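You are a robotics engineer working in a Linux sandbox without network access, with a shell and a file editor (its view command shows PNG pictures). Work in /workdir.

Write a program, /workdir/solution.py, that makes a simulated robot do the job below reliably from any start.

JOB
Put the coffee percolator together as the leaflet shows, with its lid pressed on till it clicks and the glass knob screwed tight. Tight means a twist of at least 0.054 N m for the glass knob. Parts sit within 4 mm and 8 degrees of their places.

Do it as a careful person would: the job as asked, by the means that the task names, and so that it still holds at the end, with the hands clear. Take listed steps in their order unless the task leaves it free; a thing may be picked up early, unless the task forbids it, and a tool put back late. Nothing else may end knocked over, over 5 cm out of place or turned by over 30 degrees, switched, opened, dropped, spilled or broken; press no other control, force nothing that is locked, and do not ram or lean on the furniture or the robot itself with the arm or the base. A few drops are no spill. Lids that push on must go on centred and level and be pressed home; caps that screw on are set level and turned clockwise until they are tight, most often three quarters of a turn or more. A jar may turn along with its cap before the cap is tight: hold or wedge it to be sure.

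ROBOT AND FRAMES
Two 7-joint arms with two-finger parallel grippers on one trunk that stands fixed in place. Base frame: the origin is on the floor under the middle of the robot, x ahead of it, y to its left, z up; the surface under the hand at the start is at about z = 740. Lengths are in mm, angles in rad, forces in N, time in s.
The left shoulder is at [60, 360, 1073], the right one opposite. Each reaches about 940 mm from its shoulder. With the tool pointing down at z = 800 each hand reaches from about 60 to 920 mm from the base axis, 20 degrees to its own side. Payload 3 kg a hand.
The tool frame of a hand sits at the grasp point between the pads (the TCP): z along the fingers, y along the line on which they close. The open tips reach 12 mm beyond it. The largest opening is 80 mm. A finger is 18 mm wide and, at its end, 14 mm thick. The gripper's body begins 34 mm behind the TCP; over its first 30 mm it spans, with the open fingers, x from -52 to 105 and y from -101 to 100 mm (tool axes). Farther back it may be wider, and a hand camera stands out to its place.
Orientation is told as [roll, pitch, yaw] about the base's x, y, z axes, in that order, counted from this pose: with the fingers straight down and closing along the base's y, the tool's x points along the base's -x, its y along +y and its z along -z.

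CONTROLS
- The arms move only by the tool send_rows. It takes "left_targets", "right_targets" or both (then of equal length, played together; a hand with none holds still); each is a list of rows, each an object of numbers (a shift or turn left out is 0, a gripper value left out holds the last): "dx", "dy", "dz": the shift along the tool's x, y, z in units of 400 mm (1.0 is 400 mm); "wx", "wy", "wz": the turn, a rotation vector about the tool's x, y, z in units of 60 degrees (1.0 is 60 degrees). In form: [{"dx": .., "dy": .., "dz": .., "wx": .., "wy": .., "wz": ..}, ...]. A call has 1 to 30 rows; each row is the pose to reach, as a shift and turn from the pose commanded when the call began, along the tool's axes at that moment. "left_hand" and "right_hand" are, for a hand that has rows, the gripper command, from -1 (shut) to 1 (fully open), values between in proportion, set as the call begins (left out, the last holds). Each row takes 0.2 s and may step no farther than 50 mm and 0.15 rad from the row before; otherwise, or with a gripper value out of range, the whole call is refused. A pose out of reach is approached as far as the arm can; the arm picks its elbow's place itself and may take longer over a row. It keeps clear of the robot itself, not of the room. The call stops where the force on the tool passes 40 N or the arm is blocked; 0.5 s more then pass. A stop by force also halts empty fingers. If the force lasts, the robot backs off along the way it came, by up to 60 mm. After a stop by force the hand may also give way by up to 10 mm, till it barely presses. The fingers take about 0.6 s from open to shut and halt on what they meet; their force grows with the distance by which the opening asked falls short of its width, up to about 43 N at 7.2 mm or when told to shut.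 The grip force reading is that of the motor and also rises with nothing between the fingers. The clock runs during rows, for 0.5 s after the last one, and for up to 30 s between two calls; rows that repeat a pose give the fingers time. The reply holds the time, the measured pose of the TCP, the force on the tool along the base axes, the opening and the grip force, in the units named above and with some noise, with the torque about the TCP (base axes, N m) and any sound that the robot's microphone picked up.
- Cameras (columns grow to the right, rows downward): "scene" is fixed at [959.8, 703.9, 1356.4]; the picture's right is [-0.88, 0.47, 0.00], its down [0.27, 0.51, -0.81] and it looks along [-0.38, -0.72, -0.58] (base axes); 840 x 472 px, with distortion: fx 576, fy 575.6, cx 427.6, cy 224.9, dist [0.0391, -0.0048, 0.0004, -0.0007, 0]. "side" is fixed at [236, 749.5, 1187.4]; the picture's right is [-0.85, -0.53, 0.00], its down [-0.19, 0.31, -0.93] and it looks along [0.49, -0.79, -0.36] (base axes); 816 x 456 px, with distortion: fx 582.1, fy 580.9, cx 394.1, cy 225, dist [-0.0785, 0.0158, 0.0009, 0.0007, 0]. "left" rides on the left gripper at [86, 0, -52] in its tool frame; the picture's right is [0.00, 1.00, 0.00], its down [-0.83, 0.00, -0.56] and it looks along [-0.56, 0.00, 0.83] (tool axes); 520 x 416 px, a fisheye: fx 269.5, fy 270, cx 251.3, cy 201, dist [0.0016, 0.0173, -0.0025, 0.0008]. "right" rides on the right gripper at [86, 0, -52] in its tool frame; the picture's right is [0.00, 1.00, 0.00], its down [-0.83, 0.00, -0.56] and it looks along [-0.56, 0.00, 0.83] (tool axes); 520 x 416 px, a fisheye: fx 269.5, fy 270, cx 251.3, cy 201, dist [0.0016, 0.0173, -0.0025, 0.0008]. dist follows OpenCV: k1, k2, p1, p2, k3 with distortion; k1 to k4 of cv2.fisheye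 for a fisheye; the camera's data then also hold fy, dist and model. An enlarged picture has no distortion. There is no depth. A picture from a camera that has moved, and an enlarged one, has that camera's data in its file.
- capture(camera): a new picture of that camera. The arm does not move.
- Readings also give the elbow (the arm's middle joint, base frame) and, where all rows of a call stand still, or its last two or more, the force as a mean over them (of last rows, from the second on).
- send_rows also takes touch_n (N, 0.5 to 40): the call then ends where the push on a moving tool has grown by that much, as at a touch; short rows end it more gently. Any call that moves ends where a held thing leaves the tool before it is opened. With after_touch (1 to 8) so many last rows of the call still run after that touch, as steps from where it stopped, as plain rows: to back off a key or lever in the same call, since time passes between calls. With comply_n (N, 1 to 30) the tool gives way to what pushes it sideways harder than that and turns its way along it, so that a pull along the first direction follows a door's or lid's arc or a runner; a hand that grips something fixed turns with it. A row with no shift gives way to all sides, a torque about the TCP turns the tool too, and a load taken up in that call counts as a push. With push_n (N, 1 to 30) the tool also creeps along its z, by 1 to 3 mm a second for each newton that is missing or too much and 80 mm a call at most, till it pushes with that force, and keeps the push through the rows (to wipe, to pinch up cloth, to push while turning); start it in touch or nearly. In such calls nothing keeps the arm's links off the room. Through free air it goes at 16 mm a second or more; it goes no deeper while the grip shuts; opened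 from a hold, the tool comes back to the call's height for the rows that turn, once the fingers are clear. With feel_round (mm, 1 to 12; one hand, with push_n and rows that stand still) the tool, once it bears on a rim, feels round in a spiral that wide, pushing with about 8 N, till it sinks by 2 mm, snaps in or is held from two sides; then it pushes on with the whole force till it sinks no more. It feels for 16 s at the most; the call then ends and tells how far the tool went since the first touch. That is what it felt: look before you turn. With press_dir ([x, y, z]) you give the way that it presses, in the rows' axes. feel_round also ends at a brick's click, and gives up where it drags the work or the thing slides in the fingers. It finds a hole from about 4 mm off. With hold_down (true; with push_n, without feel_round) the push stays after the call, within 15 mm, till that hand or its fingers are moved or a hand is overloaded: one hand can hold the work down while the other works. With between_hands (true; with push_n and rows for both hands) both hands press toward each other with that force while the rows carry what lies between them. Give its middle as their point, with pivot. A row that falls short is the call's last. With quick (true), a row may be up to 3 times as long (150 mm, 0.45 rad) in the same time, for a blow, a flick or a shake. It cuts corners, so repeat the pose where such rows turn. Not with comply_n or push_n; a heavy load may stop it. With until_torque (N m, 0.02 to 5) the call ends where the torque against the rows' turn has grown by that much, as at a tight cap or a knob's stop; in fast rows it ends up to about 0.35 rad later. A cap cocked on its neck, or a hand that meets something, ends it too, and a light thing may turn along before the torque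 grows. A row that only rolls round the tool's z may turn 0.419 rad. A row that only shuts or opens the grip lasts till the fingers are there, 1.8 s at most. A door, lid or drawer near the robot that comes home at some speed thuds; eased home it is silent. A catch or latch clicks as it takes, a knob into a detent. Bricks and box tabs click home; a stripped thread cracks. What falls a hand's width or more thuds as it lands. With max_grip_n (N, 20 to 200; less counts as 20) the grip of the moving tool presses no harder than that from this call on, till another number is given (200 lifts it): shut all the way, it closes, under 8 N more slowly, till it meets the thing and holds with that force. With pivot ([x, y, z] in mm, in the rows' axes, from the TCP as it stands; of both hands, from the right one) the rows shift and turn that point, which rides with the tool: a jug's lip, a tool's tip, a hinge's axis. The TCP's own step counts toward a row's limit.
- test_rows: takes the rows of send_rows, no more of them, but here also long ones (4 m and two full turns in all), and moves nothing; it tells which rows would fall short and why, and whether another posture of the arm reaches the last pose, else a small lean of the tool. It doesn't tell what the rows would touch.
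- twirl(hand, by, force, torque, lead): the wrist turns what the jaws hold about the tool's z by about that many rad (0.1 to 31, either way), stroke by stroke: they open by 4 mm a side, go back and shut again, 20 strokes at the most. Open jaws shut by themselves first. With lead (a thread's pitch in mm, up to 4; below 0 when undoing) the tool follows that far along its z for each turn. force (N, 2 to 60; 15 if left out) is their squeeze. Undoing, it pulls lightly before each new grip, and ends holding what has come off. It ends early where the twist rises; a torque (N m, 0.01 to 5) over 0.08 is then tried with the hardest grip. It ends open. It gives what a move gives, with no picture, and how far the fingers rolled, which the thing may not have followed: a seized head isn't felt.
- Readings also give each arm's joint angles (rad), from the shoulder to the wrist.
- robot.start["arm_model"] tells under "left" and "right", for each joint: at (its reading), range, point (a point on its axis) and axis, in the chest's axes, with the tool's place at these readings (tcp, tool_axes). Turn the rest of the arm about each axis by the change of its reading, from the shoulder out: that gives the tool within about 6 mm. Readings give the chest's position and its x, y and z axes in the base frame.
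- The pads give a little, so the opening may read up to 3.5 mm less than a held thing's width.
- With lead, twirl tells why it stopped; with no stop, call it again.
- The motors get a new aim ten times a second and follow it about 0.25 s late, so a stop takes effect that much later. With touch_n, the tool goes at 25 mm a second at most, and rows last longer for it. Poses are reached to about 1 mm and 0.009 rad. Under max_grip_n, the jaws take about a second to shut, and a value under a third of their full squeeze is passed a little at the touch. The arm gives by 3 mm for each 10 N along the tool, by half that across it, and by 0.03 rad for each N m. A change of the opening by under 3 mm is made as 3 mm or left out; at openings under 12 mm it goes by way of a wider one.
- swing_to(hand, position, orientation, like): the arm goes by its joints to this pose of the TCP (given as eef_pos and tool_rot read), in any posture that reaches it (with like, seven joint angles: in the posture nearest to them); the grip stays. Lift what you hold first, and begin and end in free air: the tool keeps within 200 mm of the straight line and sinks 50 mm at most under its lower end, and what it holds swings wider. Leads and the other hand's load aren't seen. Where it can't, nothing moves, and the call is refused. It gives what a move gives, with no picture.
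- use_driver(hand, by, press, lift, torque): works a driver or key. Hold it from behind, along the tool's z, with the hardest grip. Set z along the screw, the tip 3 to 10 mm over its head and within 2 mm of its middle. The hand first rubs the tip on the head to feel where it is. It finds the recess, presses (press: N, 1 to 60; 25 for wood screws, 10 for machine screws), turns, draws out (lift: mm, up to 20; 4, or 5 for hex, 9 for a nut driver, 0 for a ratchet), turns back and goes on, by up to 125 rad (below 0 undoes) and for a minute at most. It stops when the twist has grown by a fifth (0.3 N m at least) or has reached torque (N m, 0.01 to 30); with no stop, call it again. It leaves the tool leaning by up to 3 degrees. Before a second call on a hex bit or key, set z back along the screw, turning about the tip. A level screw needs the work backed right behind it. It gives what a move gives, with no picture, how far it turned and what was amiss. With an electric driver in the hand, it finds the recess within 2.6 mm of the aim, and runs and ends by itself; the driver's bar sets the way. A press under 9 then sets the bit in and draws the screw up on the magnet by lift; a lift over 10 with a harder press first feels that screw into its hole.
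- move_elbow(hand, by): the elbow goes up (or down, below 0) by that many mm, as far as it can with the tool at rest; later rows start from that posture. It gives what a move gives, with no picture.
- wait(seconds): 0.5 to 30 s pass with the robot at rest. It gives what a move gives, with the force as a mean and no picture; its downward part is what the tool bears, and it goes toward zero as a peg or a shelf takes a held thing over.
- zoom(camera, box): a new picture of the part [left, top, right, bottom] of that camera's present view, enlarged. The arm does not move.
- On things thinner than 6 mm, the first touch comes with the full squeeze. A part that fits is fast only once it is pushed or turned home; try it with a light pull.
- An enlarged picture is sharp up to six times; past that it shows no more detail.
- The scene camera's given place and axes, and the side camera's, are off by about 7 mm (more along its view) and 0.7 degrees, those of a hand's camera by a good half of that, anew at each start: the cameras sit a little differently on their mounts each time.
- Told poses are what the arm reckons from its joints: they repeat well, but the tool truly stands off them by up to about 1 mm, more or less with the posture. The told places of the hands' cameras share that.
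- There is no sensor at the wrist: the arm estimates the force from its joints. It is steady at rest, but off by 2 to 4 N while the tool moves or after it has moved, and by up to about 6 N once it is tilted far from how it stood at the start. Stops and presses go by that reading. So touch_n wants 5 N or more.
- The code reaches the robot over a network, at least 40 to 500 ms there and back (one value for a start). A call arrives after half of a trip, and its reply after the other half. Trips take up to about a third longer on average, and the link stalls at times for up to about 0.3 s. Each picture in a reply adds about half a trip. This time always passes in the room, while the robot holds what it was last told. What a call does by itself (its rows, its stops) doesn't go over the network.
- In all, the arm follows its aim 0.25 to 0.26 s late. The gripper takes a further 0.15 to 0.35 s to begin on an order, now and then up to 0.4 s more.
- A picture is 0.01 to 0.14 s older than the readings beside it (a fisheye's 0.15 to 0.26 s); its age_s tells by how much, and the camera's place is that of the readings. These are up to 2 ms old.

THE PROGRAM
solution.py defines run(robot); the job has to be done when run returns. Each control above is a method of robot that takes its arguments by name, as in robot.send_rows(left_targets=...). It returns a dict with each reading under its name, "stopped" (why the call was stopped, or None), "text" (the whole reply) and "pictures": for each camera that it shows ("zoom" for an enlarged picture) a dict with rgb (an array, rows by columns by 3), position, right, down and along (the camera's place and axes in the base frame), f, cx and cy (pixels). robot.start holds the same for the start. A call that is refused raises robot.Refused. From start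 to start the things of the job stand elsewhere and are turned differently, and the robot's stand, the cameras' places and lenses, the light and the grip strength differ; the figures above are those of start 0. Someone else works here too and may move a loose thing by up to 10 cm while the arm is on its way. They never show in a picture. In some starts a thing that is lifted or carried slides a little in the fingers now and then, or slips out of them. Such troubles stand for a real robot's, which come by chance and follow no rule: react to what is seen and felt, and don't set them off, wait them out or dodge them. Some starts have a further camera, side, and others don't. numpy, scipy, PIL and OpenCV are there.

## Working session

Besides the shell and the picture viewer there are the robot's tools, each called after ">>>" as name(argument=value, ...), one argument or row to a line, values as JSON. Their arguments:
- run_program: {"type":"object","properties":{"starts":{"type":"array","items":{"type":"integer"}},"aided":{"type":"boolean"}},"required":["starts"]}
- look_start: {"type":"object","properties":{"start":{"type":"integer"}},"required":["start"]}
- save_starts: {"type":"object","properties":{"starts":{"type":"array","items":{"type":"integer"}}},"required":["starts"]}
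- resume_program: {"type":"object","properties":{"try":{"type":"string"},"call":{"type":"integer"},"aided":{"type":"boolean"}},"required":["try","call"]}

Start 0 reads:
time: 0.0
left_eef_pos: [519.8, 315.8, 1120.2]
left_tool_rot: [0.0, 0.0, 0.0]
left_wrist_force: [0.0, 0.0, 0.0]
left_wrist_torque: [0.0, 0.0, 0.0]
left_grip_width: 79.9
left_gripper_force: 0.0
left_joint angles: [0.002, -0.293, 0.086, 2.26, 0.026, 1.175, 0.073]
left_elbow: [47.0, 352.9, 1399.1]
right_eef_pos: [678.0, -152.8, 1035.7]
right_tool_rot: [0.0, 0.0, -0.002]
right_wrist_force: [0.0, 0.0, 0.0]
right_wrist_torque: [0.0, 0.0, 0.0]
right_grip_width: 79.9
right_gripper_force: 0.1
right_joint angles: [0.25, 0.344, 0.084, 1.698, -0.031, 1.1, 0.344]
right_elbow: [236.7, -308.0, 1343.0]
chest position: [-0.0, -0.1, 1073.2]
chest axes: [[1.0, 0.0, 0.0], [0.0, 1.0, 0.0], [0.0, 0.0, 1.0]]
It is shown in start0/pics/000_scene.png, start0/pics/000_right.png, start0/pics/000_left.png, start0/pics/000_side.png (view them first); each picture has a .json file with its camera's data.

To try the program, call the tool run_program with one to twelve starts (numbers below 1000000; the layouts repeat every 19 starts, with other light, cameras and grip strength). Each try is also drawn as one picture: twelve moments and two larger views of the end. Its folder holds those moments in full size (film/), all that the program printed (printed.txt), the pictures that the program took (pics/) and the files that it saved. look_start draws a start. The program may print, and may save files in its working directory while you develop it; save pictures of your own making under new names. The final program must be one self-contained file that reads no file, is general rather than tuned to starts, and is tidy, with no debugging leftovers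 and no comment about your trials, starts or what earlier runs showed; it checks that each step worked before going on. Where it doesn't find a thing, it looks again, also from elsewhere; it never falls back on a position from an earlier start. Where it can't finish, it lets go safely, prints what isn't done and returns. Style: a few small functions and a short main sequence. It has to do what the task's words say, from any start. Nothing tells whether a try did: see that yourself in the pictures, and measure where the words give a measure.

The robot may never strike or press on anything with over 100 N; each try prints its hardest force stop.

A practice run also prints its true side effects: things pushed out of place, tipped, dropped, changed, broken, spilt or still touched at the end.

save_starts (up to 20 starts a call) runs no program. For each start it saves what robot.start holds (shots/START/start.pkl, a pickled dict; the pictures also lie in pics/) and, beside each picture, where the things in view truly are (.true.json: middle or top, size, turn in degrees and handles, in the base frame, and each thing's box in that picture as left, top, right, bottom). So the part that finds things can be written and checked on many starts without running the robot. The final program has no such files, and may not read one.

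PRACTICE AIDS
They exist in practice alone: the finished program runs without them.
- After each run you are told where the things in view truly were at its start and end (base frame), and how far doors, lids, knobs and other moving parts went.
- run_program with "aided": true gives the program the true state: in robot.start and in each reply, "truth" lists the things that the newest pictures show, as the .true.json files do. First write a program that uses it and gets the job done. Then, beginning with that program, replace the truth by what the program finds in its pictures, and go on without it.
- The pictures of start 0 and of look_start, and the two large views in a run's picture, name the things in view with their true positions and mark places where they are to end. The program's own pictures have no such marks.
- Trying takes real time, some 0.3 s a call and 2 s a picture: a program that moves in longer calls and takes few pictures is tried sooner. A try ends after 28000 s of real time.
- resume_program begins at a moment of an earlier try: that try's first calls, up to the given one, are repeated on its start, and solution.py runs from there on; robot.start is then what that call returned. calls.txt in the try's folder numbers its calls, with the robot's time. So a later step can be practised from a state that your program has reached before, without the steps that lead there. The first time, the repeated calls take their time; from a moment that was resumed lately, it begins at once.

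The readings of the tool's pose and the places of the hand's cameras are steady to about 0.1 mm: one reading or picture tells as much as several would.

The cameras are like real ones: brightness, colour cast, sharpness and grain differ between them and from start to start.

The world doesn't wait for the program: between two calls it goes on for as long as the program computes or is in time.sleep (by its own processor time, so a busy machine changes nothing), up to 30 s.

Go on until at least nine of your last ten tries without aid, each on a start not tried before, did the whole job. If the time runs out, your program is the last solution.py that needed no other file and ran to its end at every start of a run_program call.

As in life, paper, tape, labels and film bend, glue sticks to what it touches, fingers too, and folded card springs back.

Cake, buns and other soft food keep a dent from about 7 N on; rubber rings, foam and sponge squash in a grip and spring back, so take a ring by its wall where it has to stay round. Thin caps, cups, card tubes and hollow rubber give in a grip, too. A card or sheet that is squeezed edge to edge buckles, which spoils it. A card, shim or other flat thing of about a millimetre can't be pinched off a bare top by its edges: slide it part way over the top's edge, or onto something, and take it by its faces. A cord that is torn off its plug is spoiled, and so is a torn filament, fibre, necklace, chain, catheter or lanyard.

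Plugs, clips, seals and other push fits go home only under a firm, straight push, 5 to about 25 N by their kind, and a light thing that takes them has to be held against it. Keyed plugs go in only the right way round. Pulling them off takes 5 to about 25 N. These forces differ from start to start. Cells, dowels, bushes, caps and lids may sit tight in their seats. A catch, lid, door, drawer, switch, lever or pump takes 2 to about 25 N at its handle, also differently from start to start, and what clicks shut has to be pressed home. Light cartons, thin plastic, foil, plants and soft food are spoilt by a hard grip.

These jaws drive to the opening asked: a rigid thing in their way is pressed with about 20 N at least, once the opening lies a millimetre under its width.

```bash
cd /workdir; ls -laR . | head -50; for f in start0/pics/*.json; do echo $f; cat $f; echo; done; nproc; free -g; python3 -c "import cv2, scipy, numpy, sys; print(cv2.__version__, scipy.__version__, numpy.__version__, sys.version)"; pip list 2>/dev/null
```

```text
.:
total 16
drwxr-xr-x  4 agent agent 4096 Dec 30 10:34 .
drwxr-xr-x 22 root  root  4096 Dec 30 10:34 ..
drwxr-xr-x  2 agent agent 4096 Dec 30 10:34 pics
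drwxr-xr-x  3 agent agent 4096 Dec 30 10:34 start0

./pics:
total 8
drwxr-xr-x 2 agent agent 4096 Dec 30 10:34 .
drwxr-xr-x 4 agent agent 4096 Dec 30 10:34 ..

./start0:
total 12
drwxr-xr-x 3 agent agent 4096 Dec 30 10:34 .
drwxr-xr-x 4 agent agent 4096 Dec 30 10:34 ..
drwxr-xr-x 2 agent agent 4096 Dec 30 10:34 pics

./start0/pics:
total 1828
drwxr-xr-x 2 agent agent   4096 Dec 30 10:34 .
drwxr-xr-x 3 agent agent   4096 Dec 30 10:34 ..
-rw-r--r-- 1 agent agent    270 Jan  1  1970 000_left.json
-rw-r--r-- 1 agent agent 292894 Jan  1  1970 000_left.png
-rw-r--r-- 1 agent agent    272 Jan  1  1970 000_right.json
-rw-r--r-- 1 agent agent 325456 Jan  1  1970 000_right.png
-rw-r--r-- 1 agent agent    275 Jan  1  1970 000_scene.json
-rw-r--r-- 1 agent agent 632675 Jan  1  1970 000_scene.png
-rw-r--r-- 1 agent agent    275 Jan  1  1970 000_side.json
-rw-r--r-- 1 agent agent 589477 Jan  1  1970 000_side.png
start0/pics/000_left.json
{"position": [434.0, 315.7, 1172.6], "right": [0.0008, 1.0, -0.001], "down": [0.8264, -0.0001, 0.5631], "along": [0.5631, -0.0013, -0.8264], "f": 269.5, "cx": 251.3, "cy": 201.0, "fy": 270.0, "dist": [0.0016, 0.0173, -0.0025, 0.0008], "model": "fisheye", "age_s": 0.217}
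start0/pics/000_right.json
{"position": [591.9, -152.9, 1087.6], "right": [0.0017, 1.0, -0.0005], "down": [0.8261, -0.0011, 0.5635], "along": [0.5635, -0.0015, -0.8261], "f": 269.5, "cx": 251.3, "cy": 201.0, "fy": 270.0, "dist": [0.0016, 0.0173, -0.0025, 0.0008], "model": "fisheye", "age_s": 0.157}
start0/pics/000_scene.json
{"position": [959.8, 703.9, 1356.4], "right": [-0.8813, 0.4726, 0.0], "down": [0.2747, 0.5123, -0.8137], "along": [-0.3845, -0.7171, -0.5813], "f": 576.0, "cx": 427.6, "cy": 224.9, "fy": 575.6, "dist": [0.0391, -0.0048, 0.0004, -0.0007, 0], "model": "radial", "age_s": 0.047}
start0/pics/000_side.json
{"position": [236.0, 749.5, 1187.4], "right": [-0.8492, -0.5281, 0.0], "down": [-0.1908, 0.3068, -0.9325], "along": [0.4924, -0.7918, -0.3613], "f": 582.1, "cx": 394.1, "cy": 225.0, "fy": 580.9, "dist": [-0.0785, 0.0158, 0.0009, 0.0007, 0], "model": "radial", "age_s": 0.015}
2
               total        used        free      shared  buff/cache   available
Mem:               3           0           3           0           0           3
Swap:              0           0           0
4.12.0 1.16.1 2.3.5 3.13.15 (main, Aug  5 2026, 12:25:43) [GCC 15.3.0]
```

View /workdir/start0/pics/000_scene.png

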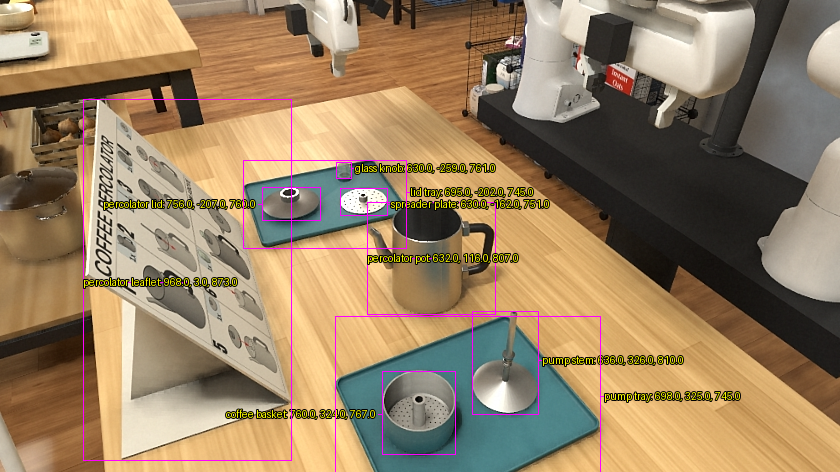

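View /workdir/start0/pics/000_right.png

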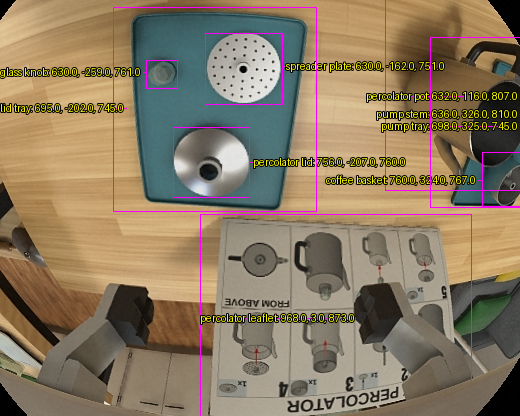

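View /workdir/start0/pics/000_left.png

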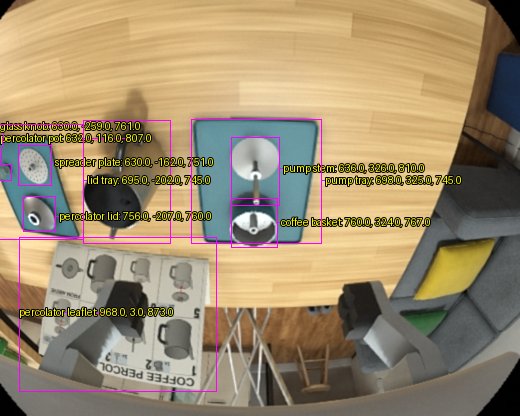

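View /workdir/start0/pics/000_side.png

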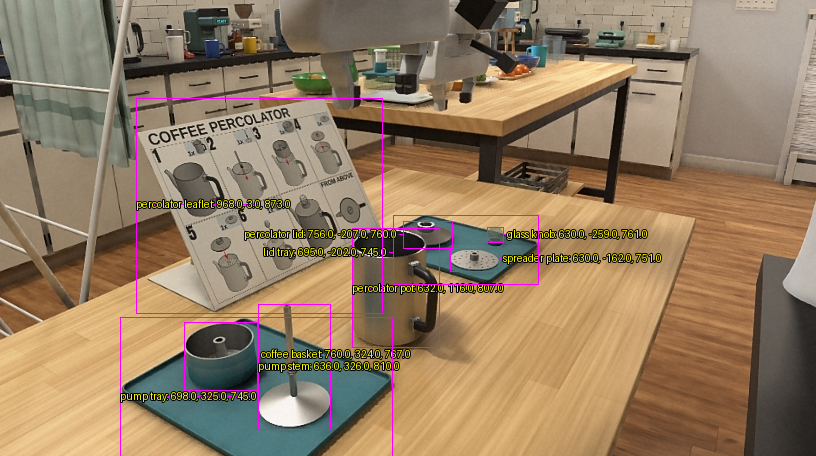

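>>> save_starts(
  starts=[0,1,2,3,4,5,6,7,8,9,10,11,12,13,14,15,16,17,18],
)

```text
shots/0: start.pkl, pics/000_scene.true.json, pics/000_right.true.json, pics/000_left.true.json, pics/000_side.true.json
shots/1: start.pkl, pics/000_scene.true.json, pics/000_right.true.json, pics/000_left.true.json, pics/000_side.true.json
shots/2: start.pkl, pics/000_scene.true.json, pics/000_right.true.json, pics/000_left.true.json, pics/000_side.true.json
shots/3: start.pkl, pics/000_scene.true.json, pics/000_right.true.json, pics/000_left.true.json, pics/000_side.true.json
shots/4: start.pkl, pics/000_scene.true.json, pics/000_right.true.json, pics/000_left.true.json, pics/000_side.true.json
shots/5: start.pkl, pics/000_scene.true.json, pics/000_right.true.json, pics/000_left.true.json, pics/000_side.true.json
shots/6: start.pkl, pics/000_scene.true.json, pics/000_right.true.json, pics/000_left.true.json, pics/000_side.true.json
shots/7: start.pkl, pics/000_scene.true.json, pics/000_right.true.json, pics/000_left.true.json, pics/000_side.true.json
shots/8: start.pkl, pics/000_scene.true.json, pics/000_right.true.json, pics/000_left.true.json, pics/000_side.true.json
shots/9: start.pkl, pics/000_scene.true.json, pics/000_right.true.json, pics/000_left.true.json, pics/000_side.true.json
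shots/10: start.pkl, pics/000_scene.true.json, pics/000_right.true.json, pics/000_left.true.json, pics/000_side.true.json
shots/11: start.pkl, pics/000_scene.true.json, pics/000_right.true.json, pics/000_left.true.json, pics/000_side.true.json
shots/12: start.pkl, pics/000_scene.true.json, pics/000_right.true.json, pics/000_left.true.json, pics/000_side.true.json
shots/13: start.pkl, pics/000_scene.true.json, pics/000_right.true.json, pics/000_left.true.json, pics/000_side.true.json
shots/14: start.pkl, pics/000_scene.true.json, pics/000_right.true.json, pics/000_left.true.json, pics/000_side.true.json
shots/15: start.pkl, pics/000_scene.true.json, pics/000_right.true.json, pics/000_left.true.json, pics/000_side.true.json
shots/16: start.pkl, pics/000_scene.true.json, pics/000_right.true.json, pics/000_left.true.json, pics/000_side.true.json
shots/17: start.pkl, pics/000_scene.true.json, pics/000_right.true.json, pics/000_left.true.json, pics/000_side.true.json
shots/18: start.pkl, pics/000_scene.true.json, pics/000_right.true.json, pics/000_left.true.json, pics/000_side.true.json
```

```bash
cd /workdir; ls shots/0 shots/0/pics; cat shots/0/pics/000_scene.true.json; echo; python3 -c "
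import pickle
s=pickle.load(open('shots/0/start.pkl','rb'))
for k,v in s.items():
    if k=='pictures':
        for c,p in v.items(): print(c,{a:(b if a!='rgb' else b.shape) for a,b in p.items()})
    else: print(k,repr(v))
"
```

```text
shots/0:
pics
start.pkl

shots/0/pics:
000_left.json
000_left.png
000_left.true.json
000_right.json
000_right.png
000_right.true.json
000_scene.json
000_scene.png
000_scene.true.json
000_side.json
000_side.png
000_side.true.json
{"time_s": 0.0, "things": [{"name": "percolator pot", "centre": [632.0, 116.0, 807.0], "size": [190.0, 108.0, 135.0], "yaw": 159.0, "tilt": 0, "foot_top_z": [740.0, 875.0], "box": [367, 202, 495, 314]}, {"name": "pump stem", "centre": [636.0, 326.0, 810.0], "size": [84.0, 84.0, 133.0], "yaw": -91.0, "tilt": 0, "foot_top_z": [744.0, 877.0], "box": [472, 311, 538, 414]}, {"name": "coffee basket", "centre": [760.0, 324.0, 767.0], "size": [84.0, 84.0, 46.0], "yaw": -91.0, "tilt": 0, "foot_top_z": [744.0, 790.0], "box": [382, 371, 455, 454]}, {"name": "spreader plate", "centre": [630.0, -162.0, 751.0], "size": [85.0, 85.0, 15.0], "yaw": -95.0, "tilt": 0, "foot_top_z": [744.0, 759.0], "box": [340, 188, 387, 215]}, {"name": "percolator lid", "centre": [756.0, -207.0, 760.0], "size": [100.0, 100.0, 32.0], "yaw": -95.0, "tilt": 0, "foot_top_z": [744.0, 776.0], "box": [262, 187, 320, 220]}, {"name": "glass knob", "centre": [630.0, -259.0, 761.0], "size": [30.0, 30.0, 34.0], "yaw": -95.0, "tilt": 0, "foot_top_z": [744.0, 778.0], "box": [336, 162, 351, 178]}, {"name": "lid tray", "centre": [695.0, -202.0, 745.0], "size": [210.0, 270.0, 11.0], "yaw": -95.0, "tilt": 0, "foot_top_z": [740.0, 751.0], "box": [243, 160, 406, 248]}, {"name": "percolator leaflet", "centre": [968.0, 3.0, 873.0], "size": [420.0, 193.0, 265.0], "yaw":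 -95.0, "tilt": 0, "foot_top_z": [740.0, 1005.0], "box": [83, 99, 291, 460]}, {"name": "pump tray", "centre": [698.0, 325.0, 745.0], "size": [210.0, 270.0, 11.0], "yaw": -91.0, "tilt": 0, "foot_top_z": [740.0, 751.0], "box": [335, 316, 600, 475]}]}
stopped None
text 'time: 0.0\nleft_eef_pos: [519.8, 315.8, 1120.2]\nleft_tool_rot: [0.0, 0.0, 0.0]\nleft_wrist_force: [0.0, 0.0, 0.0]\nleft_wrist_torque: [0.0, 0.0, 0.0]\nleft_grip_width: 79.9\nleft_gripper_force: 0.0\nleft_joint angles: [0.002, -0.293, 0.086, 2.26, 0.026, 1.175, 0.073]\nleft_elbow: [47.0, 352.9, 1399.1]\nright_eef_pos: [678.0, -152.8, 1035.7]\nright_tool_rot: [0.0, 0.0, -0.002]\nright_wrist_force: [0.0, 0.0, 0.0]\nright_wrist_torque: [0.0, 0.0, 0.0]\nright_grip_width: 79.9\nright_gripper_force: 0.1\nright_joint angles: [0.25, 0.344, 0.084, 1.698, -0.031, 1.1, 0.344]\nright_elbow: [236.7, -308.0, 1343.0]\nchest position: [-0.0, -0.1, 1073.2]\nchest axes: [[1.0, 0.0, 0.0], [0.0, 1.0, 0.0], [0.0, 0.0, 1.0]]'
time 0.0
left_eef_pos [519.8, 315.8, 1120.2]
left_tool_rot [0.0, 0.0, 0.0]
left_wrist_force [0.0, 0.0, 0.0]
left_wrist_torque [0.0, 0.0, 0.0]
left_grip_width 79.9
left_gripper_force 0.0
left_joint angles [0.002, -0.293, 0.086, 2.26, 0.026, 1.175, 0.073]
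left_elbow [47.0, 352.9, 1399.1]
right_eef_pos [678.0, -152.8, 1035.7]
right_tool_rot [0.0, 0.0, -0.002]
right_wrist_force [0.0, 0.0, 0.0]
right_wrist_torque [0.0, 0.0, 0.0]
right_grip_width 79.9
right_gripper_force 0.1
right_joint angles [0.25, 0.344, 0.084, 1.698, -0.031, 1.1, 0.344]
right_elbow [236.7, -308.0, 1343.0]
chest position [-0.0, -0.1, 1073.2]
chest axes [[1.0, 0.0, 0.0], [0.0, 1.0, 0.0], [0.0, 0.0, 1.0]]
scene {'position': array([ 959.8,  703.9, 1356.4]), 'right': array([-0.8813,  0.4726,  0.    ]), 'down': array([ 0.2747,  0.5123, -0.8137]), 'along': array([-0.3845, -0.7171, -0.5813]), 'f': 576.0, 'cx': 427.6, 'cy': 224.9, 'fy': 575.6, 'dist': array([ 0.0391, -0.0048,  0.0004, -0.0007,  0.    ]), 'model': 'radial', 'age_s': 0.047, 'rgb': (472, 840, 3)}
right {'position': array([ 591.9, -152.9, 1087.6]), 'right': array([ 1.7e-03,  1.0e+00, -5.0e-04]), 'down': array([ 0.8261, -0.0011,  0.5635]), 'along': array([ 0.5635, -0.0015, -0.8261]), 'f': 269.5, 'cx': 251.3, 'cy': 201.0, 'fy': 270.0, 'dist': array([ 0.0016,  0.0173, -0.0025,  0.0008]), 'model': 'fisheye', 'age_s': 0.157, 'rgb': (416, 520, 3)}
left {'position': array([ 434. ,  315.7, 1172.6]), 'right': array([ 8.e-04,  1.e+00, -1.e-03]), 'down': array([ 8.264e-01, -1.000e-04,  5.631e-01]), 'along': array([ 0.5631, -0.0013, -0.8264]), 'f': 269.5, 'cx': 251.3, 'cy': 201.0, 'fy': 270.0, 'dist': array([ 0.0016,  0.0173, -0.0025,  0.0008]), 'model': 'fisheye', 'age_s': 0.217, 'rgb': (416, 520, 3)}
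side {'position': array([ 236. ,  749.5, 1187.4]), 'right': array([-0.8492, -0.5281,  0.    ]), 'down': array([-0.1908,  0.3068, -0.9325]), 'along': array([ 0.4924, -0.7918, -0.3613]), 'f': 582.1, 'cx': 394.1, 'cy': 225.0, 'fy': 580.9, 'dist': array([-0.0785,  0.0158,  0.0009,  0.0007,  0.    ]), 'model': 'radial', 'age_s': 0.015, 'rgb': (456, 816, 3)}
arm_model {'left': {'at': [0.00192, -0.29391, 0.08604, 2.25985, 0.02688, 1.17443, 0.074], 'range': [[-2.86234, 2.86234], [-1.72788, 1.72788], [-2.86234, 2.86234], [0.10472, 3.03687], [-2.86234, 2.86234], [-0.57596, 3.12414], [-3.64774, 2.07694]], 'point': [[60.0, 360.0, 0.0], [60.0, 360.0, 0.0], [-31.5, 360.2, 302.4], [47.1, 352.9, 326.3], [432.0, 322.2, 254.2], [432.0, 322.2, 254.2], [519.8, 315.7, 147.2]], 'axis': [[0.0, 0.0, -1.0], [0.002, 1.0, 0.0], [0.2897, -0.0006, -0.9571], [0.0842, 0.9961, 0.0249], [-0.9201, 0.0681, 0.3858], [0.0738, 0.9973, 0.0], [-0.0003, 0.0, 1.0]], 'slides': [False, False, False, False, False, False, False], 'tcp': [519.8, 315.7, 47.2], 'tool_axes': [[-1.0, 0.0, -0.0003], [0.0, 1.0, 0.0], [0.0003, 0.0, -1.0]]}, 'right': {'at': [0.24993, 0.344, 0.08395, 1.69768, -0.03159, 1.10043, 0.34435], 'range': [[-2.86234, 2.86234], [-1.72788, 1.72788], [-2.86234, 2.86234], [0.10472, 3.03687], [-2.86234, 2.86234], [-0.57596, 3.12414], [-3.64774, 2.07694]], 'point': [[60.0, -360.0, 0.0], [60.0, -360.0, 0.0], [163.3, -333.6, 297.5], [236.5, -307.8, 269.8], [595.0, -182.4, 169.6], [595.0, -182.4, 169.6], [678.0, -152.8, 62.6]], 'axis': [[0.0, 0.0, 1.0], [-0.2474, 0.9689, 0.0], [0.3268, 0.0834, 0.9414], [-0.323, 0.946, 0.0283], [0.8398, 0.3002, -0.4524], [-0.3365, 0.9417, 0.0002], [0.0008, 0.0005, -1.0]], 'slides': [False, False, False, False, False, False, False], 'tcp': [678.0, -152.7, -37.4], 'tool_axes': [[-1.0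, 0.0011, -0.0008], [0.0011, 1.0, 0.0005], [0.0008, 0.0005, -1.0]]}}
```

```bash
cd /workdir; python3 -c "
import pickle,json,glob,numpy as np
from PIL import Image
for i in range(19):
    s=pickle.load(open(f'shots/{i}/start.pkl','rb'))
    T={}
    for f in glob.glob(f'shots/{i}/pics/*.true.json'):
        j=json.load(open(f))
        j=j if isinstance(j,list) else j.get('things',j)
        for t in j: T[t['name']]=t
    print(i, s['left_eef_pos'], s['right_eef_pos'], s['pictures']['scene']['position'], s['pictures'].get('side',{}).get('position'))
    for n,t in sorted(T.items()): print('   ',{k:v for k,v in t.items() if k!='box'})
" | head -120
```

```text
0 [519.8, 315.8, 1120.2] [678.0, -152.8, 1035.7] [ 959.8  703.9 1356.4] [ 236.   749.5 1187.4]
    {'name': 'coffee basket', 'centre': [760.0, 324.0, 767.0], 'size': [84.0, 84.0, 46.0], 'yaw': -91.0, 'tilt': 0, 'foot_top_z': [744.0, 790.0]}
    {'name': 'glass knob', 'centre': [630.0, -259.0, 761.0], 'size': [30.0, 30.0, 34.0], 'yaw': -95.0, 'tilt': 0, 'foot_top_z': [744.0, 778.0]}
    {'name': 'lid tray', 'centre': [695.0, -202.0, 745.0], 'size': [210.0, 270.0, 11.0], 'yaw': -95.0, 'tilt': 0, 'foot_top_z': [740.0, 751.0]}
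    {'name': 'percolator leaflet', 'centre': [968.0, 3.0, 873.0], 'size': [420.0, 193.0, 265.0], 'yaw': -95.0, 'tilt': 0, 'foot_top_z': [740.0, 1005.0]}
    {'name': 'percolator lid', 'centre': [756.0, -207.0, 760.0], 'size': [100.0, 100.0, 32.0], 'yaw': -95.0, 'tilt': 0, 'foot_top_z': [744.0, 776.0]}
    {'name': 'percolator pot', 'centre': [632.0, 116.0, 807.0], 'size': [190.0, 108.0, 135.0], 'yaw': 159.0, 'tilt': 0, 'foot_top_z': [740.0, 875.0]}
    {'name': 'pump stem', 'centre': [636.0, 326.0, 810.0], 'size': [84.0, 84.0, 133.0], 'yaw': -91.0, 'tilt': 0, 'foot_top_z': [744.0, 877.0]}
    {'name': 'pump tray', 'centre': [698.0, 325.0, 745.0], 'size': [210.0, 270.0, 11.0], 'yaw': -91.0, 'tilt': 0, 'foot_top_z': [740.0, 751.0]}
    {'name': 'spreader plate', 'centre': [630.0, -162.0, 751.0], 'size': [85.0, 85.0, 15.0], 'yaw': -95.0, 'tilt': 0, 'foot_top_z': [744.0, 759.0]}
1 [606.9, 236.6, 1050.1] [616.9, -286.8, 1127.8] [  116.7 -1185.6  1931.2] [ -99.2 -913.5 1299.7]
    {'name': 'coffee basket', 'centre': [708.0, 210.0, 767.0], 'size': [84.0, 84.0, 46.0], 'yaw': -88.0, 'tilt': 0, 'foot_top_z': [744.0, 790.0]}
    {'name': 'glass knob', 'centre': [622.0, -393.0, 761.0], 'size': [30.0, 30.0, 34.0], 'yaw': 128.0, 'tilt': 0, 'foot_top_z': [744.0, 778.0]}
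    {'name': 'lid tray', 'centre': [648.0, -318.0, 745.0], 'size': [210.0, 270.0, 11.0], 'yaw': -88.0, 'tilt': 0, 'foot_top_z': [740.0, 751.0]}
    {'name': 'percolator lid', 'centre': [710.0, -316.0, 760.0], 'size': [100.0, 100.0, 32.0], 'yaw': -88.0, 'tilt': 0, 'foot_top_z': [744.0, 776.0]}
    {'name': 'percolator pot', 'centre': [700.0, -47.0, 807.0], 'size': [190.0, 108.0, 135.0], 'yaw': 160.0, 'tilt': 0, 'foot_top_z': [740.0, 875.0]}
    {'name': 'pump stem', 'centre': [584.0, 206.0, 810.0], 'size': [84.0, 84.0, 133.0], 'yaw': -88.0, 'tilt': 0, 'foot_top_z': [744.0, 877.0]}
    {'name': 'pump tray', 'centre': [646.0, 208.0, 745.0], 'size': [210.0, 270.0, 11.0], 'yaw': -88.0, 'tilt': 0, 'foot_top_z': [740.0, 751.0]}
    {'name': 'spreader plate', 'centre': [579.0, -286.0, 751.0], 'size': [85.0, 85.0, 15.0], 'yaw': -88.0, 'tilt': 0, 'foot_top_z': [744.0, 759.0]}
2 [578.8, 235.2, 1125.6] [567.4, -245.6, 1044.1] [ 965.4 -492.4 1601.2] [ 215.  1141.5 1241.9]
    {'name': 'coffee basket', 'centre': [761.0, 349.0, 767.0], 'size': [84.0, 84.0, 46.0], 'yaw': -81.0, 'tilt': 0, 'foot_top_z': [744.0, 790.0]}
    {'name': 'glass knob', 'centre': [500.0, -307.0, 757.0], 'size': [30.0, 30.0, 34.0], 'yaw': 85.0, 'tilt': 0, 'foot_top_z': [740.0, 774.0]}
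    {'name': 'lid tray', 'centre': [695.0, -275.0, 745.0], 'size': [210.0, 270.0, 11.0], 'yaw': -90.0, 'tilt': 0, 'foot_top_z': [740.0, 751.0]}
    {'name': 'percolator lid', 'centre': [757.0, -275.0, 760.0], 'size': [100.0, 100.0, 32.0], 'yaw': -90.0, 'tilt': 0, 'foot_top_z': [744.0, 776.0]}
    {'name': 'percolator pot', 'centre': [762.0, 28.0, 807.0], 'size': [190.0, 108.0, 135.0], 'yaw': -178.0, 'tilt': 0, 'foot_top_z': [740.0, 875.0]}
    {'name': 'pump stem', 'centre': [639.0, 329.0, 810.0], 'size': [84.0, 84.0, 133.0], 'yaw': -81.0, 'tilt': 0, 'foot_top_z': [744.0, 877.0]}
    {'name': 'pump tray', 'centre': [700.0, 339.0, 745.0], 'size': [210.0, 270.0, 11.0], 'yaw': -81.0, 'tilt': 0, 'foot_top_z': [740.0, 751.0]}
    {'name': 'spreader plate', 'centre': [627.0, -240.0, 751.0], 'size': [85.0, 85.0, 15.0], 'yaw': -90.0, 'tilt': 0, 'foot_top_z': [744.0, 759.0]}
3 [570.2, 326.8, 1067.8] [554.4, -72.1, 1133.1] [ 254.5 -505.1 1480.2] [ 105.3  692.  1279.8]
    {'name': 'coffee basket', 'centre': [757.0, 419.0, 767.0], 'size': [84.0, 84.0, 46.0], 'yaw': -76.0, 'tilt': 0, 'foot_top_z': [744.0, 790.0]}
    {'name': 'glass knob', 'centre': [629.0, -294.0, 757.0], 'size': [30.0, 30.0, 34.0], 'yaw': 31.0, 'tilt': 0, 'foot_top_z': [740.0, 774.0]}
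    {'name': 'lid tray', 'centre': [692.0, -147.0, 745.0], 'size': [210.0, 270.0, 11.0], 'yaw': -85.0, 'tilt': 0, 'foot_top_z': [740.0, 751.0]}
    {'name': 'percolator lid', 'centre': [753.0, -141.0, 760.0], 'size': [100.0, 100.0, 32.0], 'yaw': -85.0, 'tilt': 0, 'foot_top_z': [744.0, 776.0]}
    {'name': 'percolator pot', 'centre': [630.0, 134.0, 807.0], 'size': [190.0, 108.0, 135.0], 'yaw': -140.0, 'tilt': 0, 'foot_top_z': [740.0, 875.0]}
    {'name': 'pump stem', 'centre': [636.0, 388.0, 810.0], 'size': [84.0, 84.0, 133.0], 'yaw': -76.0, 'tilt': 0, 'foot_top_z': [744.0, 877.0]}
    {'name': 'pump tray', 'centre': [696.0, 403.0, 745.0], 'size': [210.0, 270.0, 11.0], 'yaw': -76.0, 'tilt': 0, 'foot_top_z': [740.0, 751.0]}
    {'name': 'spreader plate', 'centre': [621.0, -119.0, 751.0], 'size': [85.0, 85.0, 15.0], 'yaw': -85.0, 'tilt': 0, 'foot_top_z': [744.0, 759.0]}
4 [501.2, 314.7, 1123.5] [526.9, -109.1, 1117.9] [ 926.9 -303.  1609. ] [  59.5  681.2 1137.9]
    {'name': 'coffee basket', 'centre': [707.0, 382.0, 767.0], 'size': [84.0, 84.0, 46.0], 'yaw': -98.0, 'tilt': 0, 'foot_top_z': [744.0, 790.0]}
    {'name': 'glass knob', 'centre': [536.0, -206.0, 761.0], 'size': [30.0, 30.0, 34.0], 'yaw': -108.0, 'tilt': 0, 'foot_top_z': [744.0, 778.0]}
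    {'name': 'lid tray', 'centre': [649.0, -149.0, 745.0], 'size': [210.0, 270.0, 11.0], 'yaw': -91.0, 'tilt': 0, 'foot_top_z': [740.0, 751.0]}
    {'name': 'percolator lid', 'centre': [711.0, -151.0, 760.0], 'size': [100.0, 100.0, 32.0], 'yaw': -91.0, 'tilt': 0, 'foot_top_z': [744.0, 776.0]}
    {'name': 'percolator pot', 'centre': [683.0, 116.0, 807.0], 'size': [190.0, 108.0, 135.0], 'yaw': 107.0, 'tilt': 0, 'foot_top_z': [740.0, 875.0]}
    {'name': 'pump stem', 'centre': [584.0, 399.0, 810.0], 'size': [84.0, 84.0, 133.0], 'yaw': -98.0, 'tilt': 0, 'foot_top_z': [744.0, 877.0]}
    {'name': 'pump tray', 'centre': [645.0, 390.0, 745.0], 'size': [210.0, 270.0, 11.0], 'yaw': -98.0, 'tilt': 0, 'foot_top_z': [740.0, 751.0]}
    {'name': 'spreader plate', 'centre': [582.0, -113.0, 751.0], 'size': [85.0, 85.0, 15.0], 'yaw': -91.0, 'tilt': 0, 'foot_top_z': [744.0, 759.0]}
5 [516.7, 249.5, 1114.9] [581.9, -218.2, 1076.2] [  53.2  862.  1640.9] [ 258.  -691.7 1089.2]
    {'name': 'coffee basket', 'centre': [704.0, 328.0, 767.0], 'size': [84.0, 84.0, 46.0], 'yaw': -95.0, 'tilt': 0, 'foot_top_z': [744.0, 790.0]}
    {'name': 'glass knob', 'centre': [417.0, -203.0, 757.0], 'size': [30.0, 30.0, 34.0], 'yaw': 142.0, 'tilt': 0, 'foot_top_z': [740.0, 774.0]}
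    {'name': 'lid tray', 'centre': [658.0, -208.0, 745.0], 'size': [210.0, 270.0, 11.0], 'yaw': -89.0, 'tilt': 0, 'foot_top_z': [740.0, 751.0]}
    {'name': 'percolator lid', 'centre': [719.0, -207.0, 760.0], 'size': [100.0, 100.0, 32.0], 'yaw': -89.0, 'tilt': 0, 'foot_top_z': [744.0, 776.0]}
    {'name': 'percolator pot', 'centre': [653.0, 19.0, 807.0], 'size': [190.0, 108.0, 135.0], 'yaw': -3.0, 'tilt': 0, 'foot_top_z': [740.0, 875.0]}
    {'name': 'pump stem', 'centre': [580.0, 338.0, 810.0], 'size': [84.0, 84.0, 133.0], 'yaw': -95.0, 'tilt': 0, 'foot_top_z': [744.0, 877.0]}
    {'name': 'pump tray', 'centre': [642.0, 333.0, 745.0], 'size': [210.0, 270.0, 11.0], 'yaw': -95.0, 'tilt': 0, 'foot_top_z': [740.0, 751.0]}
    {'name': 'spreader plate', 'centre': [589.0, -174.0, 751.0], 'size': [85.0, 85.0, 15.0], 'yaw': -89.0, 'tilt': 0, 'foot_top_z': [744.0, 759.0]}
6 [497.8, 313.4, 1047.9] [407.2, -51.7, 1092.3] [ 245.2 -440.2 1907.4] [ 277.5 -593.8 1147.2]
    {'name': 'coffee basket', 'centre': [707.0, 399.0, 767.0], 'size': [84.0, 84.0, 46.0], 'yaw': -96.0, 'tilt': 0, 'foot_top_z': [744.0, 790.0]}
    {'name': 'glass knob', 'centre': [535.0, -174.0, 761.0], 'size': [30.0, 30.0, 34.0], 'yaw': -99.0, 'tilt': 0, 'foot_top_z': [744.0, 778.0]}
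    {'name': 'lid tray', 'centre': [645.0, -125.0, 745.0], 'size': [210.0, 270.0, 11.0], 'yaw': -90.0, 'tilt': 0, 'foot_top_z': [740.0, 751.0]}
    {'name': 'percolator lid', 'centre': [707.0, -125.0, 760.0], 'size': [100.0, 100.0, 32.0], 'yaw': -90.0, 'tilt': 0, 'foot_top_z': [744.0, 776.0]}
    {'name': 'percolator pot', 'centre': [688.0, 164.0, 807.0], 'size': [190.0, 108.0, 135.0], 'yaw': 76.0, 'tilt': 0, 'foot_top_z': [740.0, 875.0]}
    {'name': 'pump stem', 'centre': [584.0, 412.0, 810.0], 'size': [84.0, 84.0, 133.0], 'yaw': -96.0, 'tilt': 0, 'foot_top_z': [744.0, 877.0]}
    {'name': 'pump tray', 'centre': [645.0, 405.0, 745.0], 'size': [210.0, 270.0, 11.0], 'yaw': -96.0, 'tilt': 0, 'foot_top_z': [740.0, 751.0]}
    {'name': 'spreader plate', 'centre': [577.0, -90.0, 751.0], 'size': [85.0, 85.0, 15.0], 'yaw': -90.0, 'tilt': 0, 'foot_top_z': [744.0, 759.0]}
7 [489.9, 218.2, 1064.2] [556.9, -236.3, 1061.4] [1314.6 -168.1 1477.8] [ 485.6  789.2 1289.1]
    {'name': 'coffee basket', 'centre': [807.0, 325.0, 767.0], 'size': [84.0, 84.0, 46.0], 'yaw': -90.0, 'tilt': 0, 'foot_top_z': [744.0, 790.0]}
    {'name': 'glass knob', 'centre': [578.0, -218.0, 757.0], 'size': [30.0, 30.0, 34.0], 'yaw': 80.0, 'tilt': 0, 'foot_top_z': [740.0, 774.0]}
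    {'name': 'lid tray', 'centre': [745.0, -225.0, 745.0], 'size': [210.0, 270.0, 11.0], 'yaw': -90.0, 'tilt': 0, 'foot_top_z': [740.0, 751.0]}
    {'name': 'percolator lid', 'centre': [807.0, -225.0, 760.0], 'size': [100.0, 100.0, 32.0], 'yaw': -90.0, 'tilt': 0, 'foot_top_z': [744.0, 776.0]}
    {'name': 'percolator pot', 'centre': [756.0, 92.0, 807.0], 'size': [190.0, 108.0, 135.0], 'yaw': 133.0, 'tilt': 0, 'foot_top_z': [740.0, 875.0]}
    {'name': 'pump stem', 'centre': [683.0, 325.0, 810.0], 'size': [84.0, 84.0, 133.0], 'yaw': -90.0, 'tilt': 0, 'foot_top_z': [744.0, 877.0]}
    {'name': 'pump tray', 'centre': [745.0, 325.0, 745.0], 'size': [210.0, 270.0, 11.0], 'yaw': -90.0, 'tilt': 0, 'foot_top_z': [740.0, 751.0]}
    {'name': 'spreader plate', 'centre': [677.0, -190.0, 751.0], 'size': [85.0, 85.0, 15.0], 'yaw': -90.0, 'tilt': 0, 'foot_top_z': [744.0, 759.0]}
8 [484.4, 200.9, 1074.7] [509.1, -222.6, 1104.6] [1119.9  292.2 1601.4] [ 131.5 1028.9 1344.1]
    {'name': 'coffee basket', 'centre': [708.0, 323.0, 767.0], 'size': [84.0, 84.0, 46.0], 'yaw': -72.0, 'tilt': 0, 'foot_top_z': [744.0, 790.0]}
    {'name': 'glass knob', 'centre': [603.0, -398.0, 761.0], 'size': [30.0, 30.0, 34.0], 'yaw': -120.0, 'tilt': 0, 'foot_top_z': [744.0, 778.0]}
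    {'name': 'lid tray', 'centre': [648.0, -325.0, 745.0], 'size': [210.0, 270.0, 11.0], 'yaw': -94.0, 'tilt': 0, 'foot_top_z': [740.0, 751.0]}
    {'name': 'percolator lid', 'centre': [710.0, -329.0, 760.0], 'size': [100.0, 100.0, 32.0], 'yaw': -94.0, 'tilt': 0, 'foot_top_z': [744.0, 776.0]}
    {'name': 'percolator pot', 'centre': [677.0, 4.0, 807.0], 'size': [190.0, 108.0, 135.0], 'yaw': -6.0, 'tilt': 0, 'foot_top_z': [740.0, 875.0]}
    {'name': 'pump stem', 'centre': [590.0, 285.0, 810.0], 'size': [84.0, 84.0, 133.0], 'yaw': -72.0, 'tilt': 0, 'foot_top_z': [744.0, 877.0]}
    {'name': 'pump tray', 'centre': [649.0, 304.0, 745.0], 'size': [210.0, 270.0, 11.0], 'yaw': -72.0, 'tilt': 0, 'foot_top_z': [740.0, 751.0]}
    {'name': 'spreader plate', 'centre': [583.0, -285.0, 751.0], 'size': [85.0, 85.0, 15.0], 'yaw': -94.0, 'tilt': 0, 'foot_top_z': [744.0, 759.0]}
9 [628.4, 299.0, 1042.1] [567.3, -232.5, 1083.8] [1251.3  152.6 1529.6] [ 235.7  745.  1081.9]
    {'name': 'coffee basket', 'centre': [758.0, 287.0, 767.0], 'size': [84.0, 84.0, 46.0], 'yaw': -94.0, 'tilt': 0, 'foot_top_z': [744.0, 790.0]}
    {'name': 'glass knob', 'centre': [537.0, -285.0, 757.0], 'size': [30.0, 30.0, 34.0], 'yaw': 28.0, 'tilt': 0, 'foot_top_z': [740.0, 774.0]}
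    {'name': 'lid tray', 'centre': [695.0, -275.0, 745.0], 'size': [210.0, 270.0, 11.0], 'yaw': -90.0, 'tilt': 0, 'foot_top_z': [740.0, 751.0]}
    {'name': 'percolator lid', 'centre': [757.0, -275.0, 760.0], 'size': [100.0, 100.0, 32.0], 'yaw': -90.0, 'tilt': 0, 'foot_top_z': [744.0, 776.0]}
    {'name': 'percolator pot', 'centre': [656.0, 42.0, 807.0], 'size': [190.0, 108.0, 135.0], 'yaw': -14.0, 'tilt': 0, 'foot_top_z': [740.0, 875.0]}
    {'name': 'pump stem', 'centre': [635.0, 296.0, 810.0], 'size': [84.0, 84.0, 133.0], 'yaw': -94.0, 'tilt': 0, 'foot_top_z': [744.0, 877.0]}
    {'name': 'pump tray', 'centre': [697.0, 291.0, 745.0], 'size': [210.0, 270.0, 11.0], 'yaw': -94.0, 'tilt': 0, 'foot_top_z': [740.0, 751.0]}
    {'name': 'spreader plate', 'centre': [627.0, -240.0, 751.0], 'size': [85.0, 85.0, 15.0], 'yaw': -90.0, 'tilt': 0, 'foot_top_z': [744.0, 759.0]}
10 [539.8, 233.1, 1135.5] [524.2, -145.1, 1105.2] [ 166.4  908.3 1617.6] [ -101.  -1245.8  1542.8]
    {'name': 'coffee basket', 'centre': [710.0, 349.0, 767.0], 'size': [84.0, 84.0, 46.0], 'yaw': -87.0, 'tilt': 0, 'foot_top_z': [744.0, 790.0]}
    {'name': 'glass knob', 'centre': [569.0, -298.0, 761.0], 'size': [30.0, 30.0, 34.0], 'yaw': -62.0, 'tilt': 0, 'foot_top_z': [744.0, 778.0]}
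    {'name': 'lid tray', 'centre': [649.0, -222.0, 745.0], 'size': [210.0, 270.0, 11.0], 'yaw': -92.0, 'tilt': 0, 'foot_top_z': [740.0, 751.0]}
    {'name': 'percolator lid', 'centre': [711.0, -224.0, 760.0], 'size': [100.0, 100.0, 32.0], 'yaw': -92.0, 'tilt': 0, 'foot_top_z': [744.0, 776.0]}
    {'name': 'percolator pot', 'centre': [677.0, 60.0, 807.0], 'size': [190.0, 108.0, 135.0], 'yaw': 62.0, 'tilt': 0, 'foot_top_z': [740.0, 875.0]}
    {'name': 'pump stem', 'centre': [586.0, 342.0, 810.0], 'size': [84.0, 84.0, 133.0], 'yaw': -87.0, 'tilt': 0, 'foot_top_z': [744.0, 877.0]}
    {'name': 'pump tray', 'centre': [648.0, 346.0, 745.0], 'size': [210.0, 270.0, 11.0], 'yaw': -87.0, 'tilt': 0, 'foot_top_z': [740.0, 751.0]}
    {'name': 'spreader plate', 'centre': [582.0, -185.0, 751.0], 'size': [85.0, 85.0, 15.0], 'yaw': -92.0, 'tilt': 0, 'foot_top_z': [744.0, 759.0]}
11 [521.8, 278.5, 1101.4] [641.6, -263.5, 1107.8] [ 350.3 -945.6 1593.6] [ 438.1  737.4 1279.8]
    {'name': 'coffee basket', 'centre': [805.0, 304.0, 767.0], 'size': [84.0, 84.0, 46.0], 'yaw': -81.0, 'tilt': 0, 'foot_top_z': [744.0, 790.0]}
    {'name': 'glass knob', 'centre': [596.0, -331.0, 758.0], 'size': [30.0, 30.0, 34.0], 'yaw': 82.0, 'tilt': 8, 'foot_top_z': [739.0, 778.0]}
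    {'name': 'lid tray', 'centre': [745.0, -275.0, 745.0], 'size': [210.0, 270.0, 11.0], 'yaw': -90.0, 'tilt': 0, 'foot_top_z': [740.0, 751.0]}
    {'name': 'percolator lid', 'centre': [807.0, -275.0, 760.0], 'size': [100.0, 100.0, 32.0], 'yaw': -90.0, 'tilt': 0, 'foot_top_z': [744.0, 776.0]}
    {'name': 'percolator pot', 'centre': [755.0, 26.0, 807.0], 'size': [190.0, 108.0, 135.0], 'yaw': -137.0, 'tilt': 0, 'foot_top_z': [740.0, 875.0]}
    {'name': 'pump stem', 'centre': [683.0, 284.0, 810.0], 'size': [84.0, 84.0, 133.0], 'yaw': -81.0, 'tilt': 0, 'foot_top_z': [744.0, 877.0]}
    {'name': 'pump tray', 'centre': [744.0, 294.0, 745.0], 'size': [210.0, 270.0, 11.0], 'yaw': -81.0, 'tilt': 0, 'foot_top_z': [740.0, 751.0]}
    {'name': 'spreader plate', 'centre': [677.0, -240.0, 751.0], 'size': [85.0, 85.0, 15.0], 'yaw': -90.0, 'tilt': 0, 'foot_top_z': [744.0, 759.0]}
12 [479.9, 338.5, 1050.4] [540.8, -73.4, 1126.4] [1116.6 -431.4 1874.5] [  83.7 -854.8 1316.1]
    {'name': 'coffee basket', 'centre': [707.0, 437.0, 767.0], 'size': [84.0, 84.0, 46.0], 'yaw': -91.0, 'tilt': 0, 'foot_top_z': [744.0, 790.0]}
    {'name': 'glass knob', 'centre': [616.0, -184.0, 761.0], 'size': [30.0, 30.0, 34.0], 'yaw': 136.0, 'tilt': 0, 'foot_top_z': [744.0, 778.0]}
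    {'name': 'lid tray', 'centre': [653.0, -138.0, 745.0], 'size': [210.0, 270.0, 11.0], 'yaw': -92.0, 'tilt': 0, 'foot_top_z': [740.0, 751.0]}
    {'name': 'percolator lid', 'centre': [715.0, -140.0, 760.0], 'size': [100.0, 100.0, 32.0], 'yaw': -92.0, 'tilt': 0, 'foot_top_z': [744.0, 776.0]}
    {'name': 'percolator pot', 'centre': [671.0, 142.0, 807.0], 'size': [190.0, 108.0, 135.0], 'yaw': -147.0, 'tilt': 0, 'foot_top_z': [740.0, 875.0]}
    {'name': 'pump stem', 'centre': [583.0, 440.0, 810.0], 'size': [84.0, 84.0, 133.0], 'yaw': -91.0, 'tilt': 0, 'foot_top_z': [744.0, 877.0]}
    {'name': 'pump tray', 'centre': [645.0, 439.0, 745.0], 'size': [210.0, 270.0, 11.0], 'yaw': -91.0, 'tilt': 0, 'foot_top_z': [740.0, 751.0]}
    {'name': 'spreader plate', 'centre': [586.0, -102.0, 751.0], 'size': [85.0, 85.0, 15.0], 'yaw': -92.0, 'tilt': 0, 'foot_top_z': [744.0, 759.0]}
13 [590.3, 250.2, 1106.6] [592.6, -168.3, 1050.0] [ 277.9  694.6 1380.2] [-369.2 1291.3 1182.6]
    {'name': 'coffee basket', 'centre': [703.0, 302.0, 767.0], 'size': [84.0, 84.0, 46.0], 'yaw': -106.0, 'tilt': 0, 'foot_top_z': [744.0, 790.0]}
```

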